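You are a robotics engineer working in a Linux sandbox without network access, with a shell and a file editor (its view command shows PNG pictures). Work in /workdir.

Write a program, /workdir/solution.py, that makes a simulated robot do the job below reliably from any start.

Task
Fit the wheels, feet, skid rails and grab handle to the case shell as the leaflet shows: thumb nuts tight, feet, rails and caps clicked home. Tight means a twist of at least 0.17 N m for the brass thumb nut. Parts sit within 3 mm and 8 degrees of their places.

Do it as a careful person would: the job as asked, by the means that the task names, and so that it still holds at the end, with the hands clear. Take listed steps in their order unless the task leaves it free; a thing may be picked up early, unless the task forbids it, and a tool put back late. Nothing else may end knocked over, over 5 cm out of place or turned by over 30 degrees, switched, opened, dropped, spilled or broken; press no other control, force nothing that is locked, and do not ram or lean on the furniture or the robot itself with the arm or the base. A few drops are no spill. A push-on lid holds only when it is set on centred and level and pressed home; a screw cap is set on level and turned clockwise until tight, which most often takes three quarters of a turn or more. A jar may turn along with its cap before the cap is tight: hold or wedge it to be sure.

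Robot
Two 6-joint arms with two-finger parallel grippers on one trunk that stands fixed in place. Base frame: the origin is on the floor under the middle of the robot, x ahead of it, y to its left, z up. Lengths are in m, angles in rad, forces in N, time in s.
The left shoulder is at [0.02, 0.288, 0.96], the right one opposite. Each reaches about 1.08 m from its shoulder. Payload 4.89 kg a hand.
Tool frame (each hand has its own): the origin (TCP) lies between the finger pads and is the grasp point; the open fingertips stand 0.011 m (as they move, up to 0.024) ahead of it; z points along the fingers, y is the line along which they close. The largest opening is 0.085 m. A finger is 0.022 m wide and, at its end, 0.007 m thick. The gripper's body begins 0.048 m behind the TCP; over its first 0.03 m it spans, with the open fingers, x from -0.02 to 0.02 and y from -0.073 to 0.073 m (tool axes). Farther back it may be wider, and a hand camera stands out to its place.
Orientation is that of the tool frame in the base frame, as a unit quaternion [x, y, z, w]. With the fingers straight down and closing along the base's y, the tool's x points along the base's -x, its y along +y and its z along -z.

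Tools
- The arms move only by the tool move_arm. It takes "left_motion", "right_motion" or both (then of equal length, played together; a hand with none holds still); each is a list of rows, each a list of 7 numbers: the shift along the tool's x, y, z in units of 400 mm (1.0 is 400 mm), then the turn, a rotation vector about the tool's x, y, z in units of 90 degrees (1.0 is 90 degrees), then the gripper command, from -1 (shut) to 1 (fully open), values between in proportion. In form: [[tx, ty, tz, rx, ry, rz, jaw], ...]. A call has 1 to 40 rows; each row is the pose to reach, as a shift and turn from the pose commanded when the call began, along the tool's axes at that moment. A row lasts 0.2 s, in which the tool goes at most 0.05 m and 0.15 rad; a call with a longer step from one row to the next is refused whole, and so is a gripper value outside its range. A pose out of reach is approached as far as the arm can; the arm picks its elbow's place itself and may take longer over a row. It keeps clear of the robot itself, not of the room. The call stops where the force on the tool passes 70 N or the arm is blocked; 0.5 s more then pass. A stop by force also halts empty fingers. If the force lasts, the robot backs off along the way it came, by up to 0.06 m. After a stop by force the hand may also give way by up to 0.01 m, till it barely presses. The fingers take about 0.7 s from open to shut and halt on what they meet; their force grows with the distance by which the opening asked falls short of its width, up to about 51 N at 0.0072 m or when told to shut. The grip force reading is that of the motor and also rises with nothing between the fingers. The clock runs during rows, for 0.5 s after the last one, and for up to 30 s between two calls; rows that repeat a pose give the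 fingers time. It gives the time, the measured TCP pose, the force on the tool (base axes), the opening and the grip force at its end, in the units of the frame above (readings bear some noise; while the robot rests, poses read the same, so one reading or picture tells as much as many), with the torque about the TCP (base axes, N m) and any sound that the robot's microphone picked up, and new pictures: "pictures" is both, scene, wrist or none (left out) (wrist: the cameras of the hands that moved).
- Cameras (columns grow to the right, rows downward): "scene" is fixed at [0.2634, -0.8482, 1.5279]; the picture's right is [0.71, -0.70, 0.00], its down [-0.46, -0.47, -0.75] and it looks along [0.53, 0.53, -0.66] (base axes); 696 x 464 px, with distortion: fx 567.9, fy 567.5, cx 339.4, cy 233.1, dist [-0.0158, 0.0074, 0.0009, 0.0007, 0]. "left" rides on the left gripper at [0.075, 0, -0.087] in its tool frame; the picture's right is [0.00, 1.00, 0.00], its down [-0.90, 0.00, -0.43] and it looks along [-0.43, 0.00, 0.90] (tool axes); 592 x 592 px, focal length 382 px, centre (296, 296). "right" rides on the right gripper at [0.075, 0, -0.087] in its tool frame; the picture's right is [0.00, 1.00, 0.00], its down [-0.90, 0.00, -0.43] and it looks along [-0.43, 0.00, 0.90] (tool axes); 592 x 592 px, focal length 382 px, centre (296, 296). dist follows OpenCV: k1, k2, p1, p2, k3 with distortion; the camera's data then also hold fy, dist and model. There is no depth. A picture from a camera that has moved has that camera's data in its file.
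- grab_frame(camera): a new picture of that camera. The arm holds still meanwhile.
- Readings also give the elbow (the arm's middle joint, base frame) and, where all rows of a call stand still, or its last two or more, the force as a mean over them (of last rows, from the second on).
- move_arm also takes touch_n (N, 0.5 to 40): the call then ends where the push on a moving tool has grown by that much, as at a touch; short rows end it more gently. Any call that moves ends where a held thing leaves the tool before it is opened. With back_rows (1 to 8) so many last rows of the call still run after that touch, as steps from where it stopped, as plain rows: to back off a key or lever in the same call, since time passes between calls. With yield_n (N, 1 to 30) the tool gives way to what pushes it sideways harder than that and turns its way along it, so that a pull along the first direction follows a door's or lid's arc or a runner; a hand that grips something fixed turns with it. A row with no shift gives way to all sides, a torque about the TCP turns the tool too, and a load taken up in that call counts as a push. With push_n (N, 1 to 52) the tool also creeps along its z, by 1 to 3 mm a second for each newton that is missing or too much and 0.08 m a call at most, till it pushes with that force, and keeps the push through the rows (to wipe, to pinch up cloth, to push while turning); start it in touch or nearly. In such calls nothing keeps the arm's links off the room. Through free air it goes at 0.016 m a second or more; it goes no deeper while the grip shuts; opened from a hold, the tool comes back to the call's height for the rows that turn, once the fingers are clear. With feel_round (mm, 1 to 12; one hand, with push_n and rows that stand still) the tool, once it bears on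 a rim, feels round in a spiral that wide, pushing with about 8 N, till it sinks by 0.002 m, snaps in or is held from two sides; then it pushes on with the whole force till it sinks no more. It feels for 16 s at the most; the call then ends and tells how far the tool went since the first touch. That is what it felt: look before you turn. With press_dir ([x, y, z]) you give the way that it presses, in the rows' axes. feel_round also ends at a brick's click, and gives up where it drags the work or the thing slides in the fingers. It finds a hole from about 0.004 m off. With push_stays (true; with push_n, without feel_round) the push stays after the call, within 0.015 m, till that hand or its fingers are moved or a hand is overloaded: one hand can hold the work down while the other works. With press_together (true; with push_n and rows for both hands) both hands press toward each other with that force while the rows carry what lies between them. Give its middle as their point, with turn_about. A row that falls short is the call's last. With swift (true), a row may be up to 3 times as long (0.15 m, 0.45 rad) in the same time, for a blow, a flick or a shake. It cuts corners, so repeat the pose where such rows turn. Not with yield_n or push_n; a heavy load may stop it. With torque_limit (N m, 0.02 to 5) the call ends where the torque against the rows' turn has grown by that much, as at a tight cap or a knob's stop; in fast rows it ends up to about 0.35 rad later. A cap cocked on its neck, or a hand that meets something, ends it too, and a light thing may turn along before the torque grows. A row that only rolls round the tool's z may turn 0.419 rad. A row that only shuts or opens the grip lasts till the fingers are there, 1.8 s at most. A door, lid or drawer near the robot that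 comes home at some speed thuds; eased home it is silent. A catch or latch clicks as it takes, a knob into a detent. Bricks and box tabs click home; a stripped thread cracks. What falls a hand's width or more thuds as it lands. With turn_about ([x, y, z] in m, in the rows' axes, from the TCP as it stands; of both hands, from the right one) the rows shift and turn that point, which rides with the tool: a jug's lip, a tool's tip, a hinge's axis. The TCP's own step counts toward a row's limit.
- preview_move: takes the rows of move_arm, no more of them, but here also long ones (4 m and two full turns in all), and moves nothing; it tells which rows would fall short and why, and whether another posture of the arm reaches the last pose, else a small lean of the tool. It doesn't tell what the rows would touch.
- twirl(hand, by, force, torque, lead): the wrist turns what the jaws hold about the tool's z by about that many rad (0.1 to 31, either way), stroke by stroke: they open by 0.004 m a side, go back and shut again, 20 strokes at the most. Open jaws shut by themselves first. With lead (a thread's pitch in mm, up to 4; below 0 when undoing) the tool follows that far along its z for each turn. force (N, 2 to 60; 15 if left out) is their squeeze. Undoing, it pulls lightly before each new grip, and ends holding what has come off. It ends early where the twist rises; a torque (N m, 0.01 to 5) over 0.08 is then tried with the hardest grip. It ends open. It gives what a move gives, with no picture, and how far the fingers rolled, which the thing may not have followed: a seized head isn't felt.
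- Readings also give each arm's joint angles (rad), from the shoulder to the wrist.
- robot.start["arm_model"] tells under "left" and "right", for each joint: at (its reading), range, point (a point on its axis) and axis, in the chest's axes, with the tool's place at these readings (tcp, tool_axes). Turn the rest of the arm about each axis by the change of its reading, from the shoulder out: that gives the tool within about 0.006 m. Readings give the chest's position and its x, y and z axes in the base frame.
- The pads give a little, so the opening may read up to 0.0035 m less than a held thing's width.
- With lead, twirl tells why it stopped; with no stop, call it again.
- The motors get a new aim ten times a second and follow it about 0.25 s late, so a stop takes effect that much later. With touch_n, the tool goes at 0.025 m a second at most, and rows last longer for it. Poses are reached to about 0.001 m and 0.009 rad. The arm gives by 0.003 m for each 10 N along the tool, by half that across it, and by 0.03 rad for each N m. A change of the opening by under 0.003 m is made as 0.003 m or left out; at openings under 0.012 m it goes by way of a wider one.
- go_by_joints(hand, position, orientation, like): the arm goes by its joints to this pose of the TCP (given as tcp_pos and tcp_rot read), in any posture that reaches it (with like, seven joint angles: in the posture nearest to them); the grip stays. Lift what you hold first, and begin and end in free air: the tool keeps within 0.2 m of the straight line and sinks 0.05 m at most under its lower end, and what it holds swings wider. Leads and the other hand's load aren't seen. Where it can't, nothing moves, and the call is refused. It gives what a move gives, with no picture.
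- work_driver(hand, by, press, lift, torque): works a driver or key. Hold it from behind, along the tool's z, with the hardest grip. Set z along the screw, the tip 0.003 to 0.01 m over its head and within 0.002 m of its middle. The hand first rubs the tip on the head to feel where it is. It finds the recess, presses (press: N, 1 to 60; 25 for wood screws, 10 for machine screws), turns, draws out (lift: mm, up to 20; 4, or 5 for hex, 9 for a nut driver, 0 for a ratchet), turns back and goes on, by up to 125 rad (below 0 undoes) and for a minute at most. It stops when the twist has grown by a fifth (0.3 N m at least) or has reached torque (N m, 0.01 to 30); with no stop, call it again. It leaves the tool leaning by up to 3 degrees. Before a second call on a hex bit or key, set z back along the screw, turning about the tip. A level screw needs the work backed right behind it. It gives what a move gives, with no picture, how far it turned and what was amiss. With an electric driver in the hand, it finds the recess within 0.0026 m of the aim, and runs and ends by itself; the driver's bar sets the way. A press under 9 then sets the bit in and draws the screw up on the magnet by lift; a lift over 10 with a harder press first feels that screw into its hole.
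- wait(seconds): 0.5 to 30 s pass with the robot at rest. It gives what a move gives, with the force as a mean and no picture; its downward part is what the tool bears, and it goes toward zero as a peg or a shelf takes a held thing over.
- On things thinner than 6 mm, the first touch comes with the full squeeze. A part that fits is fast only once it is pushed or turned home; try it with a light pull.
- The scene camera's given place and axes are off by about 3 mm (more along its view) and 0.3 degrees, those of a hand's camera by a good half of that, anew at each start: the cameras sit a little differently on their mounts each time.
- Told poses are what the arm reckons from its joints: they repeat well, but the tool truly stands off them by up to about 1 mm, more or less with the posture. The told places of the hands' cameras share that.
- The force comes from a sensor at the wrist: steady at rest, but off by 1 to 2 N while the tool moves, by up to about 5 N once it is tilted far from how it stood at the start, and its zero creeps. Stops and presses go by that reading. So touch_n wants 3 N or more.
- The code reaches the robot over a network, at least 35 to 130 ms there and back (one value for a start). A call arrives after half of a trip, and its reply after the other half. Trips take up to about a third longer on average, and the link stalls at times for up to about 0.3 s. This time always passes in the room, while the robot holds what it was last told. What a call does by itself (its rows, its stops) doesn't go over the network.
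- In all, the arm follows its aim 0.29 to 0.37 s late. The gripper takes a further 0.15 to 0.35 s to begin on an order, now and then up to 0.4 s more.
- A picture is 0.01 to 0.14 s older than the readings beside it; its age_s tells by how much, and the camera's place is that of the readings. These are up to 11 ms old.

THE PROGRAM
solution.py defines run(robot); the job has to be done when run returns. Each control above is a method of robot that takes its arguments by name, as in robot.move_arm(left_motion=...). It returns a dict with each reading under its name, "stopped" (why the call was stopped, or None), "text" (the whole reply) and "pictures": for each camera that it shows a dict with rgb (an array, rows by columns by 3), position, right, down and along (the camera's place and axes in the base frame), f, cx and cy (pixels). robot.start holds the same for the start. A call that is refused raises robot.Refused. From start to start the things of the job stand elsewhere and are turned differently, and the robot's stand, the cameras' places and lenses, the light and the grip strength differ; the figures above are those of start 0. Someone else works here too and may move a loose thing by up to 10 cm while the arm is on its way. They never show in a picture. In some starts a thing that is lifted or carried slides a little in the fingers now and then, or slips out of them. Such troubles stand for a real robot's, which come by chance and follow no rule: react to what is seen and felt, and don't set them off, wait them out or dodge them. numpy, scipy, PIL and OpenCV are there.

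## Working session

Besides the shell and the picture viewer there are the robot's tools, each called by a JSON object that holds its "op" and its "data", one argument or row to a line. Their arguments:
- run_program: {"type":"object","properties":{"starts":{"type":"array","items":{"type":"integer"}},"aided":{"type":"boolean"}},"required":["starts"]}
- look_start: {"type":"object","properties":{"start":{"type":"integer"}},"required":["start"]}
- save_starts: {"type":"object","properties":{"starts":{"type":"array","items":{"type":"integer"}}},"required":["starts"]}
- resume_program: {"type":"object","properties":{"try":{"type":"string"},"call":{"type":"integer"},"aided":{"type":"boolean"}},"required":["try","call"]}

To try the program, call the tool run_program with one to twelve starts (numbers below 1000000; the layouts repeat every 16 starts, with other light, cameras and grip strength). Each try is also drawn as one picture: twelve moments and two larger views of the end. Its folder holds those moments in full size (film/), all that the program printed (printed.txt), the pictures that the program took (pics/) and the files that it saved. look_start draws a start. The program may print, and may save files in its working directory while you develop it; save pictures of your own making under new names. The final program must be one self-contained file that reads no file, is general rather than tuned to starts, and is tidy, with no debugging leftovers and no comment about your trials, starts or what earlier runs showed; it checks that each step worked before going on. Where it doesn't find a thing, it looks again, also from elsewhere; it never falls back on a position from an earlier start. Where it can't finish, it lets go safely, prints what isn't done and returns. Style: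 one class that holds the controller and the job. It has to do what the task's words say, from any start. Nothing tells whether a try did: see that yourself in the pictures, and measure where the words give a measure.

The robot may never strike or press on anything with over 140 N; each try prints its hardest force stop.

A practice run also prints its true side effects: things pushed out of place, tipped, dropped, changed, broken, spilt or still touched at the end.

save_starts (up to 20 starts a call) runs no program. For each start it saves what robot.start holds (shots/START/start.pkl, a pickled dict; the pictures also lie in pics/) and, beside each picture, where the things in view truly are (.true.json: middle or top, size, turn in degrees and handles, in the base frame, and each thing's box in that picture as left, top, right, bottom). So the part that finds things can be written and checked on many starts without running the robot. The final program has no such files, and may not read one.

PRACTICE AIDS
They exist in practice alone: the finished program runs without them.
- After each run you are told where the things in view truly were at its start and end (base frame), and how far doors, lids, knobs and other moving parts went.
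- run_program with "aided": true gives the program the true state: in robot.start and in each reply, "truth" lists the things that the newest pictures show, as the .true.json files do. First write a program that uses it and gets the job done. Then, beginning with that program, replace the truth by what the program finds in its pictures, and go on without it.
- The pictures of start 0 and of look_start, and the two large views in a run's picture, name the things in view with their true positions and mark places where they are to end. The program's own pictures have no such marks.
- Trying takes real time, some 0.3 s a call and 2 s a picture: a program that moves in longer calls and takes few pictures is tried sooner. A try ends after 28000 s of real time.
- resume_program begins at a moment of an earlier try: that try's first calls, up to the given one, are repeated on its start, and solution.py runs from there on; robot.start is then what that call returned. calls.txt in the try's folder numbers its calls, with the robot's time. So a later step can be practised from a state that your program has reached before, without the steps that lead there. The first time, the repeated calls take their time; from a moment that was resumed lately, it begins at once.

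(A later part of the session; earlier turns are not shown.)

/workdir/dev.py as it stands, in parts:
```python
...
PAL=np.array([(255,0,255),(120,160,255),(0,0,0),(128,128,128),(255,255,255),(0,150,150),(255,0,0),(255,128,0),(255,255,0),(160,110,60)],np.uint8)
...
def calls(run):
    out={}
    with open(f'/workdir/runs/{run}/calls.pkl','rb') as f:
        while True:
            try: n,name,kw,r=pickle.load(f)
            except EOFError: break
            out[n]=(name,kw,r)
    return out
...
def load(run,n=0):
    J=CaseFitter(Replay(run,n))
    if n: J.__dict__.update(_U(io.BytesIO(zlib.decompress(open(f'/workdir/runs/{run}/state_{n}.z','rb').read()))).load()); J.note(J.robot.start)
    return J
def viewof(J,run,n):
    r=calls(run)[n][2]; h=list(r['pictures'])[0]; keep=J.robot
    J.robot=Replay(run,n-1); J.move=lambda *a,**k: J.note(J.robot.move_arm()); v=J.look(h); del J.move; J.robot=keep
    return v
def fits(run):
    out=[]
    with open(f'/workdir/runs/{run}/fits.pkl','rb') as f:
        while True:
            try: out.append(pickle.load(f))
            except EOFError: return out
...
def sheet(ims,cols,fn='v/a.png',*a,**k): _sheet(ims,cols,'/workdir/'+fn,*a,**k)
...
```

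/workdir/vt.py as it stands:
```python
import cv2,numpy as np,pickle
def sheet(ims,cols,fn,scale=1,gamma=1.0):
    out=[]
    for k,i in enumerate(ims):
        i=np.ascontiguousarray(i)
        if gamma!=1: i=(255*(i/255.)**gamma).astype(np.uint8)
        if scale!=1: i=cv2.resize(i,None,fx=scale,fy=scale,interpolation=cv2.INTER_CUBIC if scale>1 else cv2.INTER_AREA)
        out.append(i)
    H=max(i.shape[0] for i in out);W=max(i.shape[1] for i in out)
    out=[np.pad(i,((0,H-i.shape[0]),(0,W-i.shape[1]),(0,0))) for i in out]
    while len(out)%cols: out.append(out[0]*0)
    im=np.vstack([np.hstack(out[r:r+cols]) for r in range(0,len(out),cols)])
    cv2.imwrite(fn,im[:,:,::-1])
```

```bash
cd /workdir && cat src/g_job.py
```

```text
    # ------------------------------------------------------------ taking and setting down

    def plan(self, part, start, target, seating=False, grips=None):
        """The cheapest hand and hold for moving a part between two poses; its cost is infinite if there is none."""
        sort, others = part.sort, self.heights([part, *self.fitted] if part is self.shell else [part])
        around = self.heights() if part is self.shell else others.copy()
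        stamp(around, sort.body, start)
        at_start, at_target, best = self.room(around), self.room(others), Record(cost=np.inf)
        drop, spins = EZ * sort.drop * MM * seating, np.array(sort.spins)
        for pinch in grips or sort.grips[:1 if seating else None]:
            ends = [Record(poses=start @ spins, points=hand_points(pinch.width + 2 * TAKE_GAP, pinch.width),
                           maps=at_start, dip=1),
                    Record(poses=shifted(target, drop) @ spins, points=releasing_points(pinch.width),
                           maps=at_target, dip=0.4 if seating else 1)]
            for hand in HANDS:
                cost, picks = best_hold(hand, pinch, ends, best.cost)
                if picks:
                    best = Record(cost=cost, part=part, hand=hand, width=pinch.width, start=picks[0][0],
                                  take=picks[0][1], target=shifted(picks[1][0], -drop))
        return best

    def plan_seating(self, part, start):
        return min((self.plan(part, start, self.shell.pose @ seat, True) for seat in self.free_seats(part.sort)),
                   key=lambda plan: plan.cost)

    def free_seats(self, sort):
        return [seat for seat in sort.seats if not any(
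            part.sort is sort and np.linalg.norm((part.seat - seat)[:3, 3]) < 10 * MM for part in self.fitted)]

    def places(self, part, hands, keep_out=0):
        """Spot by spot, the best first, the poses in which a part could lie free on the table."""
        free = self.table & (self.heights([part]) < TABLE + MM) & (keep_out == 0)
        space = cv2.distanceTransform(free, cv2.DIST_L2, 5) * CELL
        spots = np.argwhere(space[::8, ::8] > 30 * MM) * 8 * CELL + MAP_CORNER
        costs = (10 * sum(np.maximum(stretch(hand, spots) - 0.78, 0) for hand in hands)
                 + 15 * np.maximum(60 * MM + part.sort.body.radius - space[cells(spots)], 0)
                 + np.linalg.norm(spots - part.pose[:2, 3], axis=1))
        for _ in range(min(8, len(spots))):
            spot = spots[costs.argmin()]
            costs[np.linalg.norm(spots - spot, axis=1) < 60 * MM] += 100
            poses = [shifted(spin(yaw * DEGREE) @ resting, (*spot, 0)) for resting in part.sort.rests
                     for yaw in (range(0, 360, 45) if turns_matter(part.sort, resting) else [0])]
            yield [pose for pose in poses if space[cells(apply(pose, part.sort.body.vertices))].min() > 14 * MM]

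    def take(self, plan):
        """Looks at a part from close by, grips it and measures how it sits in the fingers."""
        part, hand, width, body = plan.part, plan.hand, plan.width, plan.part.sort.body
        part.pose = plan.start
        self.set_opening(hand, width + 2 * TAKE_GAP)
        view = self.look_at(hand, apply(part.pose, body.middle), plan.take, 0.17 + 0.8 * body.radius)
        pose, match = self.measure([view], part, (3 * ON_TABLE, 8), (10 * ON_TABLE, 25))
        self.dev_fit('seen', part, pose, match)  # DEV
        if match < 0.55:
            raise self.Setback(f'the {part.sort.name} is not where it was')
        grasp = pose @ inverse(part.pose) @ plan.take
        part.pose = pose
        self.move(hand, self.way_to(hand, shifted(grasp, EZ * 30 * MM)))
        if self.follow(hand, line(self.tool[hand], grasp, 4 * MM), touch_n=6):
            raise self.Setback(f'the fingers met something beside the {part.sort.name}')
        self.set_opening(hand, 0)
        view = self.look(hand)
        pose, match = self.measure([view], part, ((0.7, 2, 0.4, 0.5, 0.5, 2), 8), ((4, 4, 1, 1, 1, 4), 25),
                                   axes=level_axes(grasp))
        self.dev_fit('gripped', part, pose, match)  # DEV
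        if abs(self.opening[hand] - width) > 4 * MM:
            raise self.Setback(f'the fingers missed the {part.sort.name}')
        if part is self.shell or match < 0.5:
            pose = part.pose
        part.pose, part.hand, part.width, part.hold = pose, hand, width, inverse(view.tool) @ pose
        self.held, self.loose = part, [other for other in self.loose if other is not part]

    def check_hold(self, view):
        """Measures anew how the held part sits in the fingers."""
        part = self.held
        part.pose = view.tool @ part.hold
        pose, match = self.measure([view], part, ((0.4, 0.4, 0.3, 0.4, 0.6, 0.4), 4), ((1, 0.5, 4, 0.5, 2, 0.5), 12),
                                   ((3, 0.5, 6, 0.5, 5, 0.5), 30), axes=level_axes(view.tool),
                                   centre=apply(view.tool, EZ * 15 * MM))
        self.dev_fit('in hand', part, pose, match)  # DEV
        part.hold = inverse(view.tool) @ pose

    def check_shell(self, view, focus=(0, 0, 0)):
        """Measures the shell anew, most exactly at a point given in its frame."""
        shell = self.shell
        pose, match = self.measure([view], shell, (2 * ON_TABLE, 6), (10 * ON_TABLE, 30))
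        self.dev_fit('shell', shell, pose, match)  # DEV
        if match < 0.68:
            raise self.Setback('the shell is not where it was')
        pose = fit_pose([view], SHELL.body, pose, (1, 1, 1, 0.1, 0.1, 0.3), self.screens(shell), spread=2.5)[0]
        level = spin(heading(pose))
        shell.pose = shifted(level, (*(apply(pose, focus) - apply(level, focus))[:2], TABLE))
        self.dev('   6dof', (apply(shell.pose, focus) - apply(self.last_fit[2], focus)) * 1000, (pose[2, 3] - TABLE) * 1000) if match else 0  # DEV

    def over(self, seat, height, offset=(0, 0)):
        """The tool pose that holds the part some mm over its seat."""
        return shifted(self.shell.pose @ seat, np.array([*offset, height]) * MM) @ inverse(self.held.hold)

    def line_up(self, seat, way):
        """Measures the held part and the shell at the end of a way."""
        view = self.look(self.held.hand, way)
        self.check_hold(view)
        self.check_shell(view, seat[:3, 3] + EZ * self.held.sort.entry * MM)

    def feel_down(self, goal, force=6):
        hand = self.held.hand
        return self.follow(hand, line(self.tool[hand], goal, 3 * MM), touch_n=force)

    def insert(self, seat):
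        """Lets the held part down onto its seat, trying round about where it stays on top of a peg."""
        hand, sort = self.held.hand, self.held.sort
        self.line_up(seat, self.way_to(hand, within_reach(hand, self.over(seat, sort.entry + 40))))
        for offset in SEARCH:
            self.feel_down(self.over(seat, sort.entry + 9, offset))
            self.line_up(seat, ())
            for height in (4.5, 2):
                self.feel_down(self.over(seat, sort.entry + height, offset))
            self.dev('off', self.misfit(seat) * 1000)  # DEV
            self.feel_down(self.over(seat, sort.drop or -2, offset))
            self.dev('down', sort.name, self.reply['stopped'], self.misfit(seat) * 1000)  # DEV
            if self.misfit(seat)[2] < sort.slack * MM:
                return
        raise self.Setback(f'the {sort.name} does not go on')

    def misfit(self, seat):
        """Where the held part is, seen from its seat."""
        return (self.tool[self.held.hand] @ self.held.hold)[:3, 3] - (self.shell.pose @ seat)[:3, 3]

    def let_go(self, part):
        """Opens the fingers a little and lifts them clear."""
        self.held = None
        self.open_to(part.hand, part.width + 2 * RELEASE_GAP)
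        self.rise(part.hand, 60 * MM)

    def set_down(self, pose):
        """Sets the held part down on the table."""
        part = self.held
        above = within_reach(part.hand, shifted(pose, EZ * 30 * MM) @ inverse(part.hold))
        self.check_hold(self.look(part.hand, self.way_to(part.hand, above)))
        self.feel_down(shifted(pose, EZ * 5 * MM) @ inverse(part.hold))
        self.feel_down(shifted(pose, -EZ * 1.5 * MM) @ inverse(part.hold), 3)
        self.dev('set down', part.sort.name, pose[:3, 3], pose[2, :3], ((self.tool[part.hand] @ part.hold)[2, 3] - pose[2, 3]) * 1000)  # DEV
        part.pose = pose
        self.loose.append(part)
        self.let_go(part)

    def put_away(self):
        """Sets the held part down wherever there is room."""
        part, lift = self.held, EZ * 8 * MM
        pinch = Record(holds=inverse(part.hold)[None], costs=np.zeros(1))
        end = Record(points=releasing_points(part.width), maps=self.room(self.heights()), dip=1)
        for poses in filter(None, self.places(part, [part.hand])):
            end.poses = shifted(np.vstack([pose @ np.array(part.sort.spins) for pose in poses]), lift)
            picks = best_hold(part.hand, pinch, [end])[1]
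            if picks:
                return self.set_down(shifted(picks[0][0], -lift))
        raise self.Setback(f'no room for the {part.sort.name}')

    def shift(self, plan):
        self.take(plan)
        self.set_down(plan.target)

    def restage(self, part):
        """Moves a part to where, and turns it so that, a hand can take it to its seat. Tells whether it could."""
        seat = self.shell.pose @ self.free_seats(part.sort)[0]
        for poses in self.places(part, {nearest_hand(part.pose[:3, 3]), nearest_hand(seat[:3, 3])}):
            best, bound = None, np.inf
            for pose in poses:
                first = self.plan(part, part.pose, pose)
                cost = first.cost + (self.plan_seating(part, pose).cost if first.cost < bound else 0)
                if cost < bound:
                    best, bound = first, cost
            if best:
                self.dev('restage', part.sort.name, best.hand, best.cost, bound)  # DEV
                self.shift(best)
                return True
        return False

    def clear_away(self, part, keep_out=0):
        """Moves a part to a roomy place. Tells whether it could."""
        for poses in self.places(part, [nearest_hand(part.pose[:3, 3])], keep_out):
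            plans = [self.plan(part, part.pose, pose) for pose in poses]
            best = min(plans, key=lambda plan: plan.cost, default=Record(cost=np.inf))
            if np.isfinite(best.cost):
                self.dev('clear away', part.sort.name, best.hand, best.cost)  # DEV
                self.shift(best)
                return True
        return False

    # ------------------------------------------------------------ bringing the shell within reach

    def berths(self):
        """The places for the shell from which the arms can do the rest of the job, the best first, each with the
        parts that lie in the way there."""
        start = self.shell.pose
        steps = np.vstack([np.zeros(3), lattice((-22, -26, -18), (4, 22, 18), 2) * (0.01, 0.01, 5 * DEGREE)])
        goals = level_poses(start[:2, 3] + steps[:, :2], heading(start) + steps[:, 2])
        costs = 3 * np.linalg.norm(steps[:, :2], axis=1) + 0.6 * np.abs(steps[:, 2]) + 0.8 * steps.any(1)
        corners = goals[:, None, :3, 3] + rectangle(-163, 163, -95, 95, 0) * MM @ goals[:, :3, :3].transpose(0, 2, 1)
        costs[(self.table[cells(corners)] == 0).any(1) & steps.any(1)] = np.inf
        for sort in (NUT, *STEPS[:3], *STEPS[5:]):
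            parts = [part.pose[:3, 3] for part in self.loose if part.sort is sort]
            for seat in self.free_seats(sort):
                live = np.isfinite(costs)
                costs[live] += np.min([seat_effort(hand, goals[live], sort, seat)
                                       + 3 * (sum(stretch(hand, part) > 1 for part in parts) / max(len(parts), 1))
                                       for hand in HANDS], axis=0)
        live = np.isfinite(costs)
        steps, goals, costs = steps[live], goals[live], costs[live]
        shares = np.linspace(1 / 8, 1, 8)[:, None]
        ways = level_poses(start[:2, 3] + shares[..., None] * steps[:, :2], heading(start) + shares * steps[:, 2])
        margins = (8 * MM + 14 * MM * shares) * steps.any(1)
        obstacles = [np.argwhere((self.leaflet > 0)[::4, ::4] & (self.leaflet < 0.03)[::4, ::4]) * 4 * CELL + MAP_CORNER]
        obstacles += [outline(thing.sort.body, thing.pose) for thing in self.racks + self.loose]
        hits = np.array([(shell_gaps(ways, points) < np.minimum(margins, shell_gaps(start, points) - MM)).any(0)
                         if len(points) else np.zeros(len(goals), bool) for points in obstacles])
        fixed = 1 + len(self.racks)
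        costs += np.where(hits[:fixed].any(0), np.inf, 2 * hits[fixed:].sum(0))
        return [Record(pose=goals[k], cost=costs[k], moves=steps[k].any(),
                       blockers=[part for part, hit in zip(self.loose, hits[fixed:, k]) if hit])
                for k in np.argsort(costs)[:40] if np.isfinite(costs[k])]

    def slide_shell(self, plan):
        """Slides the shell by a fitted housing."""
        shell = self.shell
        self.take(plan)
        way = [pose @ inverse(shell.hold) for pose in line(shell.pose, plan.target, 6 * MM, 0.025)]
        self.follow(plan.hand, way, touch_n=15)
        self.dev('slid', self.reply['stopped'])  # DEV
        shell.pose = self.tool[plan.hand] @ shell.hold
        shell.pose = level_poses(shell.pose[:2, 3], heading(shell.pose))
        self.let_go(shell)
        self.check_shell(self.look_at(plan.hand, apply(shell.pose, SHELL.body.middle), self.tool[plan.hand], 0.33))

    def bring_shell(self):
        """Takes one step toward having the shell within reach: clears a part out of its way or slides it."""
        grips = [pinch for pinch in SHELL.grips
                 if any(np.linalg.norm(pinch.point - part.seat[:3, 3]) < 30 * MM for part in self.fitted)]
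        for berth in self.berths():
            self.dev('berth', berth.pose[:2, 3], math.degrees(heading(berth.pose)), berth.cost, [part.sort.name for part in berth.blockers])  # DEV
            if not berth.moves:
                self.berth = self.shell.pose
                return
            plan = self.plan(self.shell, self.shell.pose, berth.pose, grips=grips)
            if np.isfinite(plan.cost):
                if not berth.blockers:
                    return self.slide_shell(plan)
                swept = sum(footprint(SHELL.body, pose) for pose in line(self.shell.pose, berth.pose))
                if any(self.clear_away(part, grown(swept, 20)) for part in berth.blockers):
                    return
        raise self.Setback('no place for the shell')

    def shell_in_reach(self):
        corners = SHELL.body.vertices
        return self.berth is not None and np.abs(apply(self.berth, corners) - apply(self.shell.pose, corners)).max() < 0.01

    # ------------------------------------------------------------ making parts fast

    def roll(self, hand, angle, step, before=(0,), after=(), **options):
        """Rolls the tool round its z, with some mm along it before and after. Gives the reason if it is stopped."""
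        count = max(math.ceil(abs(angle) / step), 1)
        rows = ([(depth, 0) for depth in before] + [(before[-1], angle * (k + 1) / count) for k in range(count)]
                + [(depth, angle) for depth in after])
        rows = [[0, 0, depth * MM / 0.4, 0, 0, turning / (math.pi / 2), self.jaw[hand]] for depth, turning in rows]
        return self.note(self.robot.move_arm(**{hand + '_motion': rows}, **options))['stopped']

    def screw_on(self, nut, free_turns):
        """Turns the nut between the fingers down till it is tight, briskly for so many turns. The open fingers go
        back high enough to clear the wheel."""
        hand, turns, snug = nut.hand, 0, False
        start, sweep = nut_stroke(hand, self.tool[hand][:2, 3], heading(self.shell.pose))
        self.roll(hand, wrist_turn(hand, self.tool[hand], start), 0.4)
        while not (snug and self.tighten(nut)):
            if turns > 10:
                raise self.Setback('the thumb nut does not get tight')
            self.set_opening(hand, 0)
            step = 0.4 if turns + sweep / (2 * math.pi) < free_turns else 0.12
            snug = self.roll(hand, sweep - wrist_turn(hand, start, self.tool[hand]), step, (0, 0.5), torque_limit=0.14)
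            angle = wrist_turn(hand, start, self.tool[hand])
            turns += angle / (2 * math.pi)
            self.dev('stroke', turns, free_turns, snug and snug[:60], self.reply[hand + '_wrist_force'], self.reply[hand + '_ft_torque'], self.opening[hand] * 1000)  # DEV
            if abs(self.opening[hand] - nut.width) > 3 * MM:
                raise self.Setback('the thumb nut is not in the fingers')
            self.set_opening(hand, nut.width + 2 * RELEASE_GAP)
            self.roll(hand, -angle, 0.4, (0, -7, -7), (-7,))
            self.move(hand, [start])
        nut.fast = True

    def tighten(self, nut):
        """Grips a nut and turns on in small steps. Tells whether the torque came up to that of a tight one."""
        hand = nut.hand
        zero = self.reply[hand + '_ft_torque'][2]
        self.open_to(hand, 0)
        for _ in range(12):
            self.roll(hand, 0.06, 0.06)
            self.dev('   twist', self.reply[hand + '_ft_torque'][2], zero)  # DEV
            if self.reply[hand + '_ft_torque'][2] - zero > TIGHT:
                return True
        return False

    def press_on(self, part, point):
        """Presses on a point of a part with the shut fingertips, ever harder, till it clicks. Tells whether it did,
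        and how far the point then stands above its place."""
        top = apply(self.shell.pose @ part.seat, np.array(point) * MM)
        tools = np.array([upright_tool(top, yaw, lean) @ frame(-EZ * fingertip(0))
                          for yaw, lean in lattice((-180, 0), (165, 20), 10) * DEGREE])
        maps = self.room(self.heights([part]))
        costs = np.array([effort(hand, tools) + crowding(hand, tools, hand_points(0), maps) + 0.3 * (hand != part.hand)
                          + 0.03 * np.abs(arm_posture(hand, tools)[0] - arm_posture(hand, self.tool[hand])[0]).sum(1)
                          for hand in HANDS])
        if not np.isfinite(costs).any():
            raise self.Setback(f'no room to press the {part.sort.name}')
        side, best = np.unravel_index(np.nanargmin(costs), costs.shape)
        hand, tool, clicked = HANDS[side], tools[best], False
        self.set_opening(hand, 0)
        self.move(hand, self.way_to(hand, shifted(tool, EZ * 20 * MM)))
        zero = self.reply[hand + '_wrist_force'][2]
        self.follow(hand, line(self.tool[hand], shifted(tool, -EZ * 3 * MM), 3 * MM), touch_n=5)
        for _ in range(12):
            force = self.reply[hand + '_wrist_force'][2] - zero
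            self.dev('   press', force, (self.tool[hand] - tool)[:3, 3] * 1000)  # DEV
            clicked = clicked or any(sound in self.reply['text'] for sound in ('snap', 'click'))
            if force > (10 if clicked else FIRM_PUSH):
                break
            self.move(hand, [shifted(self.tool[hand], -EZ * min(2.5, 1 + 0.2 * (FIRM_PUSH - force)) * MM)])
        height = (self.tool[hand] - tool)[2, 3]
        self.rise(hand, 45 * MM)
        return clicked, height

    def press_home(self, part):
        for point in part.sort.clicks:
            clicked, height = self.press_on(part, point)
            self.dev('pressed', part.sort.name, clicked, height * 1000)  # DEV
        if not clicked and abs(height) > 1.5 * MM:
            raise self.Setback(f'the {part.sort.name} does not click home')

    # ------------------------------------------------------------ the job

    def check_seated(self, part, view):
        """Looks whether a part stands at its seat; if not, it no longer counts as fitted."""
        self.check_shell(view, part.seat[:3, 3])
        part.pose = self.shell.pose @ part.seat
        pose, match = self.measure([view], part, ((1, 1, 1, 1, 1, 1), 5), ((1, 1, 6, 2, 2, 1), 20))
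        self.dev_fit('fitted', part, pose, match)  # DEV
        shift = np.abs(apply(pose, part.sort.body.vertices) - apply(part.pose, part.sort.body.vertices)).max(0)
        if match < 0.5 or shift[:2].max() > 4 * MM or shift[2] > max(part.sort.slack, 5) * MM:
            self.fitted = [other for other in self.fitted if other is not part]
            raise self.Setback(f'the {part.sort.name} is not at its seat')

    def finish(self, part, view):
        """Checks a part that was let go on its seat, and makes it fast if it isn't yet."""
        hand = part.hand
        self.check_seated(part, view)
        if part.sort.clicks:
            self.press_home(part)
        elif part.sort is NUT and not part.fast:
            self.set_opening(hand, part.width + 2 * RELEASE_GAP)
            self.move(hand, self.way_to(hand, nut_stroke(hand, part.pose[:2, 3], heading(self.shell.pose))[0]))
            self.screw_on(part, 0)
            self.let_go(part)
        part.fast = True
        self.dev_save(part.sort.name)  # DEV

    def fit(self, plan):
        """Takes a part to its seat and makes it fast."""
        part, seat = plan.part, inverse(self.shell.pose) @ plan.target
        self.dev('plan', part.sort.name, plan.hand, plan.cost, 'lean', math.degrees(math.acos(min(-plan.take[2, 2], 1))))  # DEV
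        self.take(plan)
        self.insert(seat)
        height = self.misfit(seat)[2]
        part.seat, part.fast, self.held = seat, False, None
        self.fitted.append(part)
        if part.sort is NUT:
            self.screw_on(part, height / THREAD_PITCH - 1)
        self.let_go(part)
        self.finish(part, self.look(part.hand))

    def advance(self, sort):
        """Does the next thing that brings a part of this sort to its seat."""
        for part in self.fitted:
            if not part.fast:
                middle = apply(self.shell.pose @ part.seat, sort.body.middle)
                return self.finish(part, self.look_at(part.hand, middle, self.tool[part.hand], 0.22))
        parts = [part for part in self.loose if part.sort is sort]
        if not parts:
            raise self.Setback(f'no {sort.name} is to be seen')
        if sort is HOUSING or self.shell_in_reach():
            plan = min((self.plan_seating(part, part.pose) for part in parts), key=lambda plan: plan.cost)
            if np.isfinite(plan.cost):
                return self.fit(plan)
        if self.fitted and not self.shell_in_reach():
            return self.bring_shell()
        if not any(map(self.restage, parts)):
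            raise self.Setback(f'no way to bring the {sort.name} to its seat')

    def free_hands(self):
        """Puts down what is held, or opens the fingers where they hold nothing, and lifts the hands clear."""
        part = self.held
        if part and part is not self.shell and abs(self.opening[part.hand] - part.width) < 5 * MM:
            self.rise(part.hand, 40 * MM)
            self.put_away()
        self.held = None
        for hand in HANDS:
            if self.tool[hand][2, 3] < TABLE + 0.18:
                if self.jaw[hand] == -1:
                    self.open_to(hand, self.opening[hand] + 2 * RELEASE_GAP)
                self.rise(hand, TABLE + 0.18 - self.tool[hand][2, 3])

    def undone(self, sort):
        return sort.count - sum(part.sort is sort and part.fast for part in self.fitted)

    def work(self):
        setbacks, surveyed = 0, False
        for sort in STEPS:
            while self.undone(sort):
                try:
                    if surveyed:
                        self.advance(sort)
                    else:
                        self.free_hands()
                        self.survey()
                        surveyed = True
                        self.dev_save('survey')  # DEV
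                except self.Setback as setback:
                    print(f'Setback: {setback}')
                    setbacks, surveyed = setbacks + 1, False
                    if setbacks > self.patience:
                        return
```

```bash
cd /workdir && cat devwrap.py dev.py build.py ed.py x4.py; ls runs; ls runs/020_start19 | head -50
```

```text
# ======================================================================== DEV
import pickle, io, base64, zlib, time as _time, traceback
np.set_printoptions(precision=2, suppress=True, linewidth=170)
_SORTS = {s.name: s for s in (SHELL, KEEPER_RACK, WHEEL_RACK, *STEPS)}
_REFS = {'S' + n: s for n, s in _SORTS.items()}
_REFS.update({f'G{n}{k}': g for n, s in _SORTS.items() for k, g in enumerate(getattr(s, 'grips', []))})
_IDS = {id(v): k for k, v in _REFS.items()}
class _P(pickle.Pickler):
    def persistent_id(self, o): return _IDS.get(id(o))
class _U(pickle.Unpickler):
    def persistent_load(self, n): return _REFS[n]
class Spy:
    def __init__(s, robot):
        s._r = robot; s.start = robot.start; s.Refused = robot.Refused; s.n = 0; s.t = 0; s.truth = None
        s.f = open('calls.pkl', 'wb'); s._save('start', {}, robot.start)
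    def _save(s, name, kw, r):
        r = dict(r); r['pictures'] = {h: {k: v for k, v in p.items() if k != 'rgb'} for h, p in (r.get('pictures') or {}).items()}
        pickle.dump((s.n, name, kw, r), s.f); s.f.flush()
    def __getattr__(s, name):
        f = getattr(s._r, name)
        def call(**kw):
            r = f(**kw); s.n += 1; s._save(name, kw, r); s.t = r.get('time', s.t)
            extra = [l for l in r['text'].split('\n') if not l.startswith(('left_', 'right_', 'time', 'chest', 'truth')) and l.strip()]
            extra = [l[:260] for l in extra if 'picture' not in l[:40] and 'joints allow' not in l and 'changed by as much' not in l]
            if extra: print(f'  [{s.n}] {name}:', ' | '.join(extra))
            return r
        return call
def _dev(self, *a): print(f'[{self.robot.n} {self.robot.t:.0f}s]', *[round(float(x), 3) if isinstance(x, (float, np.floating)) else (x.split(' (')[0] + ' TOUCH' if isinstance(x, str) and 'changed by as much' in x else x) for x in a], flush=True)
def _dev_things(self):
    for th in self.things():
        print(f"    {th.sort.name:12s} {getattr(th, 'match', 0):.2f} up {th.pose[2,2]:5.2f}", (apply(th.pose, th.sort.body.middle) * 1000).round(1), round(math.degrees(math.atan2(th.pose[1, 0], th.pose[0, 0])), 1))
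def _dev_fit(self, tag, thing, pose, match):
    d = (apply(pose, thing.sort.body.middle) - apply(thing.pose, thing.sort.body.middle)) * 1000
    if not hasattr(self, 'last_fit') or self.last_fit[2] is not pose: self.dev(tag, thing.sort.name, 'not in view'); return
    views, body, _, screens, e, c = self.last_fit
    self.dev(tag, thing.sort.name, f'e{e:.2f} c{c:.2f}', d, np.degrees(turn_vector(pose[:3, :3] @ thing.pose[:3, :3].T)), f'open {self.opening[views[0].hand]*1000:.1f}' if tag in ('gripped', 'in hand') else '')
    with open('fits.pkl', 'ab') as f:
        pickle.dump((self.robot.n, tag, thing.sort.name, views[0].hand, project(views[0], apply(pose, body.points[visible_edges(views[0], body, pose, screens)])).astype(np.float32), pose, thing.pose, views[0].pose), f)
def _dev_save(self, tag=''):
    b = io.BytesIO(); _P(b).dump({k: v for k, v in self.__dict__.items() if k not in ('robot', 'reply', 'last_fit', 'candidates', 'views', 'view', 'survey', 'free_hands', 'free_seats', 'undone', 'patience')})
    open(f'state_{self.robot.n}.z', 'wb').write(zlib.compress(b.getvalue())); self.dev('=====', tag)
CaseFitter.dev, CaseFitter.dev_things, CaseFitter.dev_fit, CaseFitter.dev_save = _dev, _dev_things, _dev_fit, _dev_save
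def make(robot):
    job = CaseFitter(Spy(robot))
    if STATE:
        job.survey = lambda: job.__dict__.pop('survey'); job.free_hands = lambda: job.__dict__.pop('free_hands')
        job.__dict__.update(_U(io.BytesIO(zlib.decompress(base64.b64decode(STATE)))).load()); job.note(robot.start); job.robot.n = FIRST; job.wall = job.wall or max(int(job.table.any(0).argmax() - 0.12 / CELL), 1); [setattr(p, 'fast', True) for p in job.fitted if not hasattr(p, 'fast')]
    return job
import os; os.environ['OPENBLAS_NUM_THREADS']='1'
import glob,pickle,time,json,sys
sys.path.insert(0,'/workdir')
from vt import sheet
_src=''.join(open(f).read() for f in sorted(glob.glob('/workdir/src/*.py')))
open('/tmp/all.py','w').write(_src)
exec(compile(_src,'/tmp/all.py','exec'))
np.set_printoptions(precision=3,suppress=True,linewidth=160)
PAL=np.array([(255,0,255),(120,160,255),(0,0,0),(128,128,128),(255,255,255),(0,150,150),(255,0,0),(255,128,0),(255,255,0),(160,110,60)],np.uint8)
def overlay(view,items,scale=2,crop=True,gamma=0.7,others=(),pad=25):
    W=[project(view,apply(p,b.points[visible_edges(view,b,p,others)])) for b,p in items]
    W=np.vstack(W+[np.zeros((0,2))])
    lo,hi=np.array([0,0]),np.array([592,592])
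    if crop and len(W): lo=np.maximum(W.min(0)-pad,0).astype(int);hi=np.minimum(W.max(0)+pad,592).astype(int)
    im=(255*(view.rgb[lo[1]:hi[1],lo[0]:hi[0]]/255.)**gamma).astype(np.uint8)
    im=cv2.resize(im,None,fx=scale,fy=scale,interpolation=cv2.INTER_CUBIC)
    for w in W:
        p=((w-lo+.5)*scale-.5).round().astype(int)
        if 0<=p[0]<im.shape[1] and 0<=p[1]<im.shape[0]: im[p[1]:p[1]+(scale>1.5)+1,p[0]:p[0]+(scale>1.5)+1]=(0,255,0)
    return im
def rawview(c,opening=0.085,gain=None):
    cam=camera_pose(c); a=math.asin(0.43)
    mount=frame(CAMERA,np.array([[0,1,0],[-math.cos(a),0,-math.sin(a)],[-math.sin(a),0,math.cos(a)]]).T)
    v=Record(pose=cam,f=c['f'],centre=np.array([c['cx']-.5,c['cy']-.5]),rgb=c['rgb'],image=GAMMA[c['rgb']],tool=cam@inverse(mount),gripper=gripper_body(round(opening/MM)))
    v.labels=colour_labels(v.rgb,np.ones(3) if gain is None else gain); v.labels[grown(silhouette(v,v.gripper,v.tool),4)>0]=0
    return v
exec(open('/workdir/devwrap.py').read())
@lru_cache(None)
def calls(run):
    out={}
    with open(f'/workdir/runs/{run}/calls.pkl','rb') as f:
        while True:
            try: n,name,kw,r=pickle.load(f)
            except EOFError: break
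            out[n]=(name,kw,r)
    return out
@lru_cache(None)
def _picmap(run):
    c=calls(run); m={}
    for h in HANDS:
        ns=[n for n in sorted(c) if c[n][0]!='start' and h in c[n][2]['pictures']]
        fs=sorted(glob.glob(f'/workdir/runs/{run}/pics/*_{h}.png'),key=lambda f:int(os.path.basename(f).split('_')[0]))
        m.update({(n,h):f for n,f in zip(ns[::-1],fs[::-1])})
    return m
def picfile(run,n,h): return _picmap(run)[n,h]
def pic(run,n,h): return np.ascontiguousarray(cv2.imread(picfile(run,n,h))[:,:,::-1])
class Replay:
    class Refused(Exception): pass
    class End(BaseException): pass
    def __init__(s,run,first=0):
        s.run=run; s.c=calls(run); s.n=first; s.start=s.c[first][2] if first in s.c else s.c[0][2]; s.t=0
    def __getattr__(s,name):
        def call(**kw):
            s.n+=1
            if s.n not in s.c: raise s.End()
            nm,_,r=s.c[s.n]; assert nm==name,(s.n,nm,name); r=dict(r); s.t=r.get('time',0)
            r['pictures']={h:dict(p,rgb=pic(s.run,s.n,h)) for h,p in r['pictures'].items()}
            return r
        return call
def load(run,n=0):
    J=CaseFitter(Replay(run,n))
    if n: J.__dict__.update(_U(io.BytesIO(zlib.decompress(open(f'/workdir/runs/{run}/state_{n}.z','rb').read()))).load()); J.note(J.robot.start)
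    return J
def viewof(J,run,n):
    r=calls(run)[n][2]; h=list(r['pictures'])[0]; keep=J.robot
    J.robot=Replay(run,n-1); J.move=lambda *a,**k: J.note(J.robot.move_arm()); v=J.look(h); del J.move; J.robot=keep
    return v
def fits(run):
    out=[]
    with open(f'/workdir/runs/{run}/fits.pkl','rb') as f:
        while True:
            try: out.append(pickle.load(f))
            except EOFError: return out
def hmap(J):
    im=np.clip((J.heights()-TABLE)*1800+40*J.table,0,255).astype(np.uint8); return np.dstack([im]*3)[::-1,::-1]
os.chdir('/tmp')
_sheet=sheet
def sheet(ims,cols,fn='v/a.png',*a,**k): _sheet(ims,cols,'/workdir/'+fn,*a,**k)
def fitsheet(run,lo=0,hi=10**9,cols=4,scale=1.0,tags=None,crop=0):
    by={}
    for n,tag,name,h,W,pose,start,cam in fits(run):
        if lo<=n<=hi and (tags is None or tag in tags): by.setdefault((n,h),[]).append((tag,name,W))
    ims=[]
    for (n,h),L in by.items():
        try: im=pic(run,n,h)
        except KeyError: continue
        im=(255*(im/255.)**0.7).astype(np.uint8); lo_=np.zeros(2)
        if crop:
            c=L[-1][2].mean(0); lo_=np.clip(c-crop/2,0,592-crop).astype(int); im=im[lo_[1]:lo_[1]+crop,lo_[0]:lo_[0]+crop]
        im=cv2.resize(im,None,fx=scale,fy=scale,interpolation=cv2.INTER_CUBIC if scale>1 else cv2.INTER_AREA)
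        for k,(tag,name,W) in enumerate(L):
            for p in ((W-lo_+.5)*scale-.5).round().astype(int):
                if 0<=p[0]<im.shape[1] and 0<=p[1]<im.shape[0]: im[p[1],p[0]]=[(0,255,0),(255,0,255),(255,255,0)][k%3]
        cv2.putText(im,f"{n} "+','.join(f'{t} {m}' for t,m,_ in L)[:50],(3,14),0,0.45,(255,0,0),1)
        ims.append(im)
    sheet(ims,cols)
def picsheet(run,ns,cols=4,scale=1.0,gamma=0.7):
    ims=[]
    for n in ns:
        for h in calls(run)[n][2]['pictures']:
            im=pic(run,n,h).copy(); cv2.putText(im,f'{n} {h}',(3,20),0,0.7,(255,0,0),2); ims.append(im)
    sheet(ims,cols,scale=scale,gamma=gamma)
SORTS=_SORTS
def stateat(R,n):
    ns=sorted(int(f.split('_')[-1][:-2]) for f in glob.glob(f'/workdir/runs/{R}/state_*.z'))
    return load(R,min([k for k in ns if k>=n]+[ns[-1]]))
"""build.py final | build.py [exp.py] [state file]"""
import sys,glob,base64,re
src=''.join(open(f).read() for f in sorted(glob.glob('src/*.py')))
a=sys.argv[1:]
if a==['final']:
    out=''.join(l for l in src.splitlines(True) if not l.rstrip().endswith('# DEV'))
else:
    exp=[x for x in a if x.endswith('.py')]; st=[x for x in a if x.endswith('.z')]
    out=src+open('devwrap.py').read()
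    out+='STATE=%r\nFIRST=%d\n'%((base64.b64encode(open(st[0],'rb').read()).decode(),int(re.search(r'_(\d+)\.z',st[0])[1])) if st else ('',0))
    out+=open(exp[0]).read() if exp else 'def run(robot):\n    job = make(robot); t = _time.process_time(); job.work(); print("cpu", _time.process_time() - t)\n'
open('solution.py','w').write(out); compile(out,'s','exec'); print(len(out.splitlines()),'lines')
def sub(f,a,b):
    f='/workdir/'+f; s=open(f).read(); assert s.count(a)>=1,(f,a); open(f,'w').write(s.replace(a,b,1))
def between(f,a,b,new):
    f='/workdir/'+f; s=open(f).read(); i=s.index(a); j=s.index(b,i+1) if b else len(s); open(f,'w').write(s[:i]+new+s[j:])
def add(f,new): open('/workdir/'+f,'a').write(new)
def run(robot):
    J = make(robot); J.patience = 1
    real = J.undone
    J.undone = lambda sort: 0 if sort is NUT else real(sort)
    print('wall', J.wall * CELL + MAP_CORNER[1])
    J.work()
002_start1
003_start0
004_start0
005_start3
006_start16
006_start17
006_start18
006_start19
007_start0
008_start3
009_start3
010_start19
011_start19
012_start19
013_start19
014_start19
015_start19
016_start19
017_start19
018_start19
019_start19
020_start19
calls.pkl
calls.txt
film
film.png
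fits.pkl
pics
printed.txt
solution.py
state_155.z
state_193.z
state_246.z
state_313.z
state_329.z
state_360.z
```

View /workdir/start0/pics/000_scene.png

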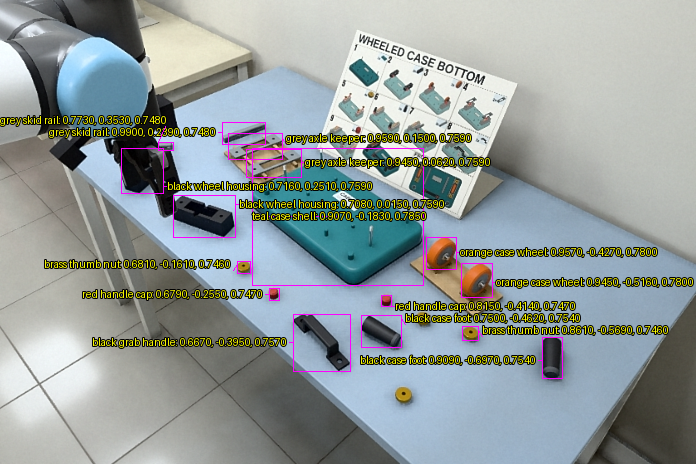

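```bash
cd /workdir && grep -v "6dof\|shell shell" runs/020_start19/printed.txt | sed -n 1,200p | grep -i "press\|snap\|=====\|down\|setback" | cut -c1-150
```

```text
[155 0s] ===== survey
[166 512s] set down foot [ 0.69 -0.68  0.76] [-1.   -0.   -0.06] 0.598
[180 547s] down foot stopped in row 6 TOUCH [0.08 0.17 2.05]
[185 558s]    press 1.0 [0.21 0.   1.01]
[186 559s]    press 6.8 [0.61 0.   0.91]
[187 560s]    press 11.7 [0.91 0.1  0.91]
[188 561s]    press 16.4 [1.21 0.1  0.81]
[189 562s]    press 22.3 [ 1.21 -0.1   0.71]
[190 563s]    press 26.6 [1.21 0.   0.71]
[191 564s]    press 32.1 [ 1.71 -0.1   0.41]
  [192] move_arm: heard: snap
[192 565s]    press 37.2 [ 0.51  0.2  -0.49]
[193 566s] pressed foot True -0.489
[193 566s] ===== foot
[204 598s] down rail stopped in row 5 TOUCH [ 0.87 -0.15  2.58]
[209 608s]    press 0.3 [0.25 0.16 1.81]
[210 609s]    press 4.5 [0.35 0.16 1.71]
[211 610s]    press 8.4 [ 0.55 -0.04  1.61]
[212 611s]    press 12.2 [ 0.55 -0.04  1.61]
[213 612s]    press 17.5 [ 0.65 -0.14  1.51]
[214 612s]    press 21.2 [ 0.65 -0.14  1.41]
  [215] move_arm: heard: snap
[215 614s]    press 25.4 [0.15 0.16 0.71]
[216 615s] pressed rail True 0.711
[218 620s]    press 0.3 [ 0.13 -0.44  0.61]
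[219 621s]    press 5.2 [ 0.13 -0.44  0.61]
[220 622s]    press 9.2 [ 0.13 -0.44  0.61]
[221 622s]    press 12.9 [ 0.13 -0.44  0.51]
[222 624s]    press 18.4 [ 0.13 -0.44  0.51]
[223 624s]    press 22.6 [ 0.13 -0.44  0.51]
[224 625s]    press 28.0 [ 0.13 -0.44  0.51]
[225 626s]    press 31.9 [ 0.13 -0.44  0.51]
[226 627s]    press 37.3 [ 0.13 -0.54  0.51]
[227 628s]    press 41.3 [ 0.13 -0.54  0.41]
[228 629s]    press 46.9 [ 0.13 -0.54  0.41]
[229 630s]    press 50.7 [ 0.13 -0.54  0.41]
[231 632s] pressed rail False 0.411
[233 638s]    press 1.3 [0.38 0.46 0.71]
[234 639s]    press 5.7 [0.28 0.36 0.61]
[235 640s]    press 9.2 [0.28 0.36 0.61]
[236 641s]    press 14.4 [0.28 0.36 0.61]
[237 642s]    press 17.8 [0.28 0.36 0.61]
[238 642s]    press 21.3 [0.28 0.36 0.61]
[239 643s]    press 26.4 [0.28 0.36 0.51]
[240 644s]    press 29.6 [0.28 0.36 0.51]
[241 645s]    press 34.9 [0.28 0.36 0.51]
[242 646s]    press 38.4 [0.38 0.36 0.51]
[243 647s]    press 43.3 [0.38 0.36 0.51]
[244 648s]    press 46.8 [0.38 0.26 0.51]
[246 651s] pressed rail False 0.411
[246 651s] ===== rail
[260 693s] down rail stopped in row 4 TOUCH [ 0.68 -0.26  3.32]
[266 707s]    press 0.2 [-0.37  0.34  3.68]
[267 708s]    press 4.1 [-0.17  0.54  3.48]
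[268 709s]    press 8.0 [0.13 0.94 2.98]
[269 710s]    press 12.3 [0.23 1.14 2.68]
[270 711s]    press 14.8 [0.33 1.84 2.28]
[271 712s]    press 19.2 [0.43 1.64 2.18]
[272 713s]    press 24.4 [0.43 1.44 2.18]
[273 714s]    press 27.7 [0.43 1.54 2.08]
[274 715s]    press 32.8 [0.43 1.44 2.08]
[275 716s]    press 36.2 [0.43 1.34 2.08]
[276 717s]    press 41.0 [0.43 1.34 1.98]
[277 718s]    press 44.4 [0.43 1.34 1.98]
[279 720s] pressed rail False 1.975
[283 738s]    press 0.9 [-0.27  0.47  0.71]
[284 739s]    press 5.4 [-0.37  0.37  0.71]
[285 740s]    press 9.0 [-0.37  0.47  0.61]
[286 741s]    press 13.2 [-0.27  0.57  0.51]
[287 742s]    press 19.4 [-0.27  0.67  0.51]
[288 743s]    press 23.5 [-0.27  0.67  0.41]
[289 744s]    press 29.1 [-0.27  0.77  0.41]
[290 745s]    press 32.9 [-0.27  0.77  0.41]
[291 746s]    press 38.6 [-0.17  0.87  0.31]
[292 747s]    press 42.9 [-0.17  0.87  0.31]
[293 748s]    press 48.1 [-0.17  0.87  0.31]
[294 749s]    press 50.1 [-0.27  0.87  0.21]
  [296] move_arm: heard: snap
[296 751s] pressed rail False 0.211
[300 770s]    press 1.7 [ 0.29 -0.39  0.91]
[301 771s]    press 4.5 [ 0.19 -0.39  0.81]
[302 772s]    press 9.5 [ 0.19 -0.39  0.81]
[303 773s]    press 13.4 [ 0.19 -0.39  0.81]
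[304 774s]    press 18.5 [ 0.19 -0.49  0.81]
[305 774s]    press 22.0 [ 0.19 -0.49  0.81]
[306 776s]    press 27.3 [ 0.19 -0.59  0.71]
[307 776s]    press 30.9 [ 0.19 -0.59  0.71]
[308 777s]    press 35.7 [ 0.19 -0.59  0.71]
[309 778s]    press 39.2 [ 0.19 -0.69  0.71]
[310 779s]    press 44.1 [ 0.19 -0.69  0.71]
[311 780s]    press 47.5 [ 0.19 -0.79  0.71]
[313 783s] pressed rail False 0.611
[313 783s] ===== rail
[326 824s] down handle stopped in row 7 TOUCH [ 0.54 -0.04  0.84]
[329 829s] ===== handle
[340 858s] down cap stopped in row 5 TOUCH [-0.25  0.17  2.86]
Setback: the cap is not at its seat
[360 935s] ===== survey
Setback: the cap is not where it was
```

```bash
cd /workdir && cat > t.py <<'E'
from dev import *
R='020_start19'
J=load(R,329)
ims=[]
for n in (337,343,361):
    v=viewof(J,R,n)
    W=[f for f in fits(R) if f[0]==n and f[2]=='cap']
    c=W[-1][4].mean(0).astype(int) if W else np.array([296,400])
    lo=np.clip(c-70,0,592-140)
    s=np.s_[lo[1]:lo[1]+140,lo[0]:lo[0]+140]
    ims+= [cv2.resize(v.rgb[s],None,fx=2,fy=2),cv2.resize(PAL[v.labels[s]],None,fx=2,fy=2,interpolation=0)]
    print(n,v.rgb[c[1],c[0]],v.rgb[c[1]-8,c[0]],J.gain)
sheet(ims,6)
E
python t.py
```

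```text
337 [140  90  84] [104  38  22] {'left': array([1.02, 1.04, 1.05], dtype=float32), 'right': array([1.06, 1.09, 1.12], dtype=float32)}
343 [187  81  70] [174  79  69] {'left': array([1.02, 1.04, 1.05], dtype=float32), 'right': array([1.06, 1.09, 1.12], dtype=float32)}
361 [173  65  53] [162  58  45] {'left': array([1.02, 1.04, 1.05], dtype=float32), 'right': array([1.06, 1.09, 1.12], dtype=float32)}
```

```bash
cd /workdir && cat > t.py <<'E'
from dev import *
R='020_start19'
c=calls(R)
for n in (184,185,192,208,209,215,218,233,259,260,265,266,270,277,278,279,282,283,294,295,296,300):
    nm,kw,r=c[n]; h='left' if 'left_motion' in kw else 'right'
    A=Rotation.from_quat(r[h+'_tcp_rot']).as_matrix()
    print(n,h,np.array(r[h+'_tcp_pos'])*1000,'z',A[:,2],'y',A[:,1],r[h+'_wrist_force'],r[h+'_ft_torque'],r[h+'_opening'],'snap' in r['text'])
print(c[296][2]['text'])
J=load(R,313); print(J.shell.pose)
E
python t.py
```

```text
184 right [ 637.2 -235.7  890.2] z [-0.  0. -1.] y [-0.92  0.4   0.  ] [-0.6, -0.5, 0.4] [0.04, -0.08, 0.0] 0.0 False
185 right [ 637.3 -235.8  871. ] z [-0. -0. -1.] y [-0.92  0.4   0.  ] [-0.6, 0.0, 1.4] [-0.02, -0.08, 0.01] 0.0 False
192 right [ 637.6 -235.6  869.5] z [ 0.01 -0.   -1.  ] y [-0.92  0.4  -0.01] [-9.6, -0.9, 37.6] [-0.03, 0.24, 0.0] 0.0 True
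208 left [771.2 -45.2 840. ] z [-0.  0. -1.] y [0.22 0.98 0.  ] [0.8, 0.7, 1.1] [-0.08, 0.12, 0.03] 0.0 False
209 left [771.2 -45.5 821.5] z [ 0. -0. -1.] y [0.22 0.98 0.  ] [0.6, -0.2, 1.4] [0.01, 0.08, 0.01] 0.0 False
215 left [771.1 -45.5 820.4] z [ 0.01 -0.   -1.  ] y [0.22 0.98 0.  ] [-5.8, 5.1, 26.5] [0.04, 0.47, 0.0] 0.0 True
218 left [731.5 -40.3 820.3] z [ 0.  0. -1.] y [0.22 0.98 0.  ] [0.7, 0.6, 1.1] [-0.06, 0.12, 0.01] 0.0 False
233 left [810.9 -51.  820.4] z [-0. -0. -1.] y [ 0.21  0.98 -0.  ] [1.0, 1.1, 1.9] [-0.12, 0.16, 0.02] 0.0 False
259 left [ 747.3 -188.3  820.8] z [ 0.17 -0.02 -0.99] y [-0.14 -0.99 -0.01] [1.7, -0.6, 0.4] [0.1, 0.26, 0.03] 0.016 False
260 left [ 747.9 -188.5  814.4] z [ 0.16 -0.02 -0.99] y [-0.15 -0.99 -0.  ] [1.3, -0.4, 1.9] [0.06, 0.2, 0.04] 0.016 False
265 left [ 748.2 -185.7  839.1] z [ 0.05 -0.17 -0.98] y [ 0.95  0.31 -0.  ] [1.8, 0.1, 0.3] [0.0, 0.28, -0.02] 0.0 False
266 left [ 748.3 -185.3  823. ] z [ 0.05 -0.17 -0.99] y [ 0.95  0.31 -0.01] [1.7, 1.4, 0.5] [-0.14, 0.25, -0.03] 0.0 False
270 left [ 749.  -183.8  821.6] z [ 0.05 -0.16 -0.99] y [ 0.95  0.32 -0.  ] [0.0, 5.5, 15.1] [0.1, 0.34, -0.06] 0.0 False
277 left [ 749.1 -184.3  821.3] z [ 0.06 -0.16 -0.99] y [0.95 0.32 0.  ] [-7.7, 9.3, 44.7] [0.4, 0.69, -0.03] 0.0 False
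278 left [ 749.1 -184.3  821.3] z [ 0.06 -0.16 -0.99] y [0.95 0.32 0.  ] [-8.7, 10.2, 49.4] [0.42, 0.73, -0.05] 0.0 False
279 left [ 748.2 -185.7  837.1] z [ 0.05 -0.16 -0.99] y [ 0.95  0.32 -0.  ] [1.7, 0.3, -0.4] [-0.05, 0.25, -0.06] 0.0 False
282 right [ 789.8 -195.6  839.8] z [-0. -0. -1.] y [-0.73  0.69  0.  ] [-0.8, 0.3, 0.8] [-0.06, -0.13, 0.0] 0.0 False
283 right [ 789.3 -194.9  820.4] z [-0. -0. -1.] y [-0.73  0.69  0.  ] [-0.5, -0.1, 1.7] [-0.03, -0.06, 0.03] 0.0 False
294 right [ 789.3 -194.5  819.9] z [ 0.01 -0.01 -1.  ] y [-0.73  0.69 -0.01] [-11.7, -1.3, 50.9] [-0.18, 0.47, -0.01] 0.0 False
295 right [ 789.4 -194.5  819.9] z [ 0.01 -0.   -1.  ] y [-0.73  0.69 -0.01] [-17.0, -1.9, 55.3] [-0.25, 0.59, -0.01] 0.0 False
296 right [ 789.5 -195.3  837.1] z [ 0. -0. -1.] y [-0.73  0.69 -0.  ] [-0.7, -0.3, -0.3] [0.01, -0.11, 0.01] 0.0 True
300 left [ 710.7 -184.2  820.6] z [ 0.01 -0.   -1.  ] y [0.95 0.32 0.01] [1.3, 0.6, 1.8] [-0.06, 0.17, 0.0] 0.0 False
time: 751.3
left_tcp_pos: [0.4507, 0.5504, 1.0496]
left_tcp_rot: [0.002, 1.0, 0.002, -0.001]
left_wrist_force: [1.5, 0.2, 0.3]
left_ft_torque: [0.0, 0.22, -0.02]
left_opening: 0.0
left_grasp_force: 37.8
left_joint angles: [-0.651, -0.222, 0.0, 2.005, 1.785, 1.574, -0.656]
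left_elbow: [-0.0099, 0.358, 1.375]
right_tcp_pos: [0.7895, -0.1953, 0.8371]
right_tcp_rot: [-0.396, 0.918, -0.001, 0.002]
right_wrist_force: [-0.7, -0.3, -0.3]
right_ft_torque: [0.01, -0.11, 0.01]
right_opening: 0.0
right_grasp_force: 37.5
right_joint angles: [0.122, 0.791, 0.0, 1.258, 2.054, 1.573, -0.691]
right_elbow: [0.359, -0.3761, 1.259]
right joints allow a turn about the tool's z of: [3.665, -2.269]
chest position: [-0.0001, -0.0002, 0.9599]
chest axes: [[1.0, 0.0, 0.0], [0.0, 1.0, 0.0], [0.0, 0.0, 1.0]]
heard: snap
[[-0.14  0.99  0.    0.73]
 [-0.99 -0.14  0.   -0.11]
 [ 0.    0.    1.    0.74]
 [ 0.    0.    0.    1.  ]]
```

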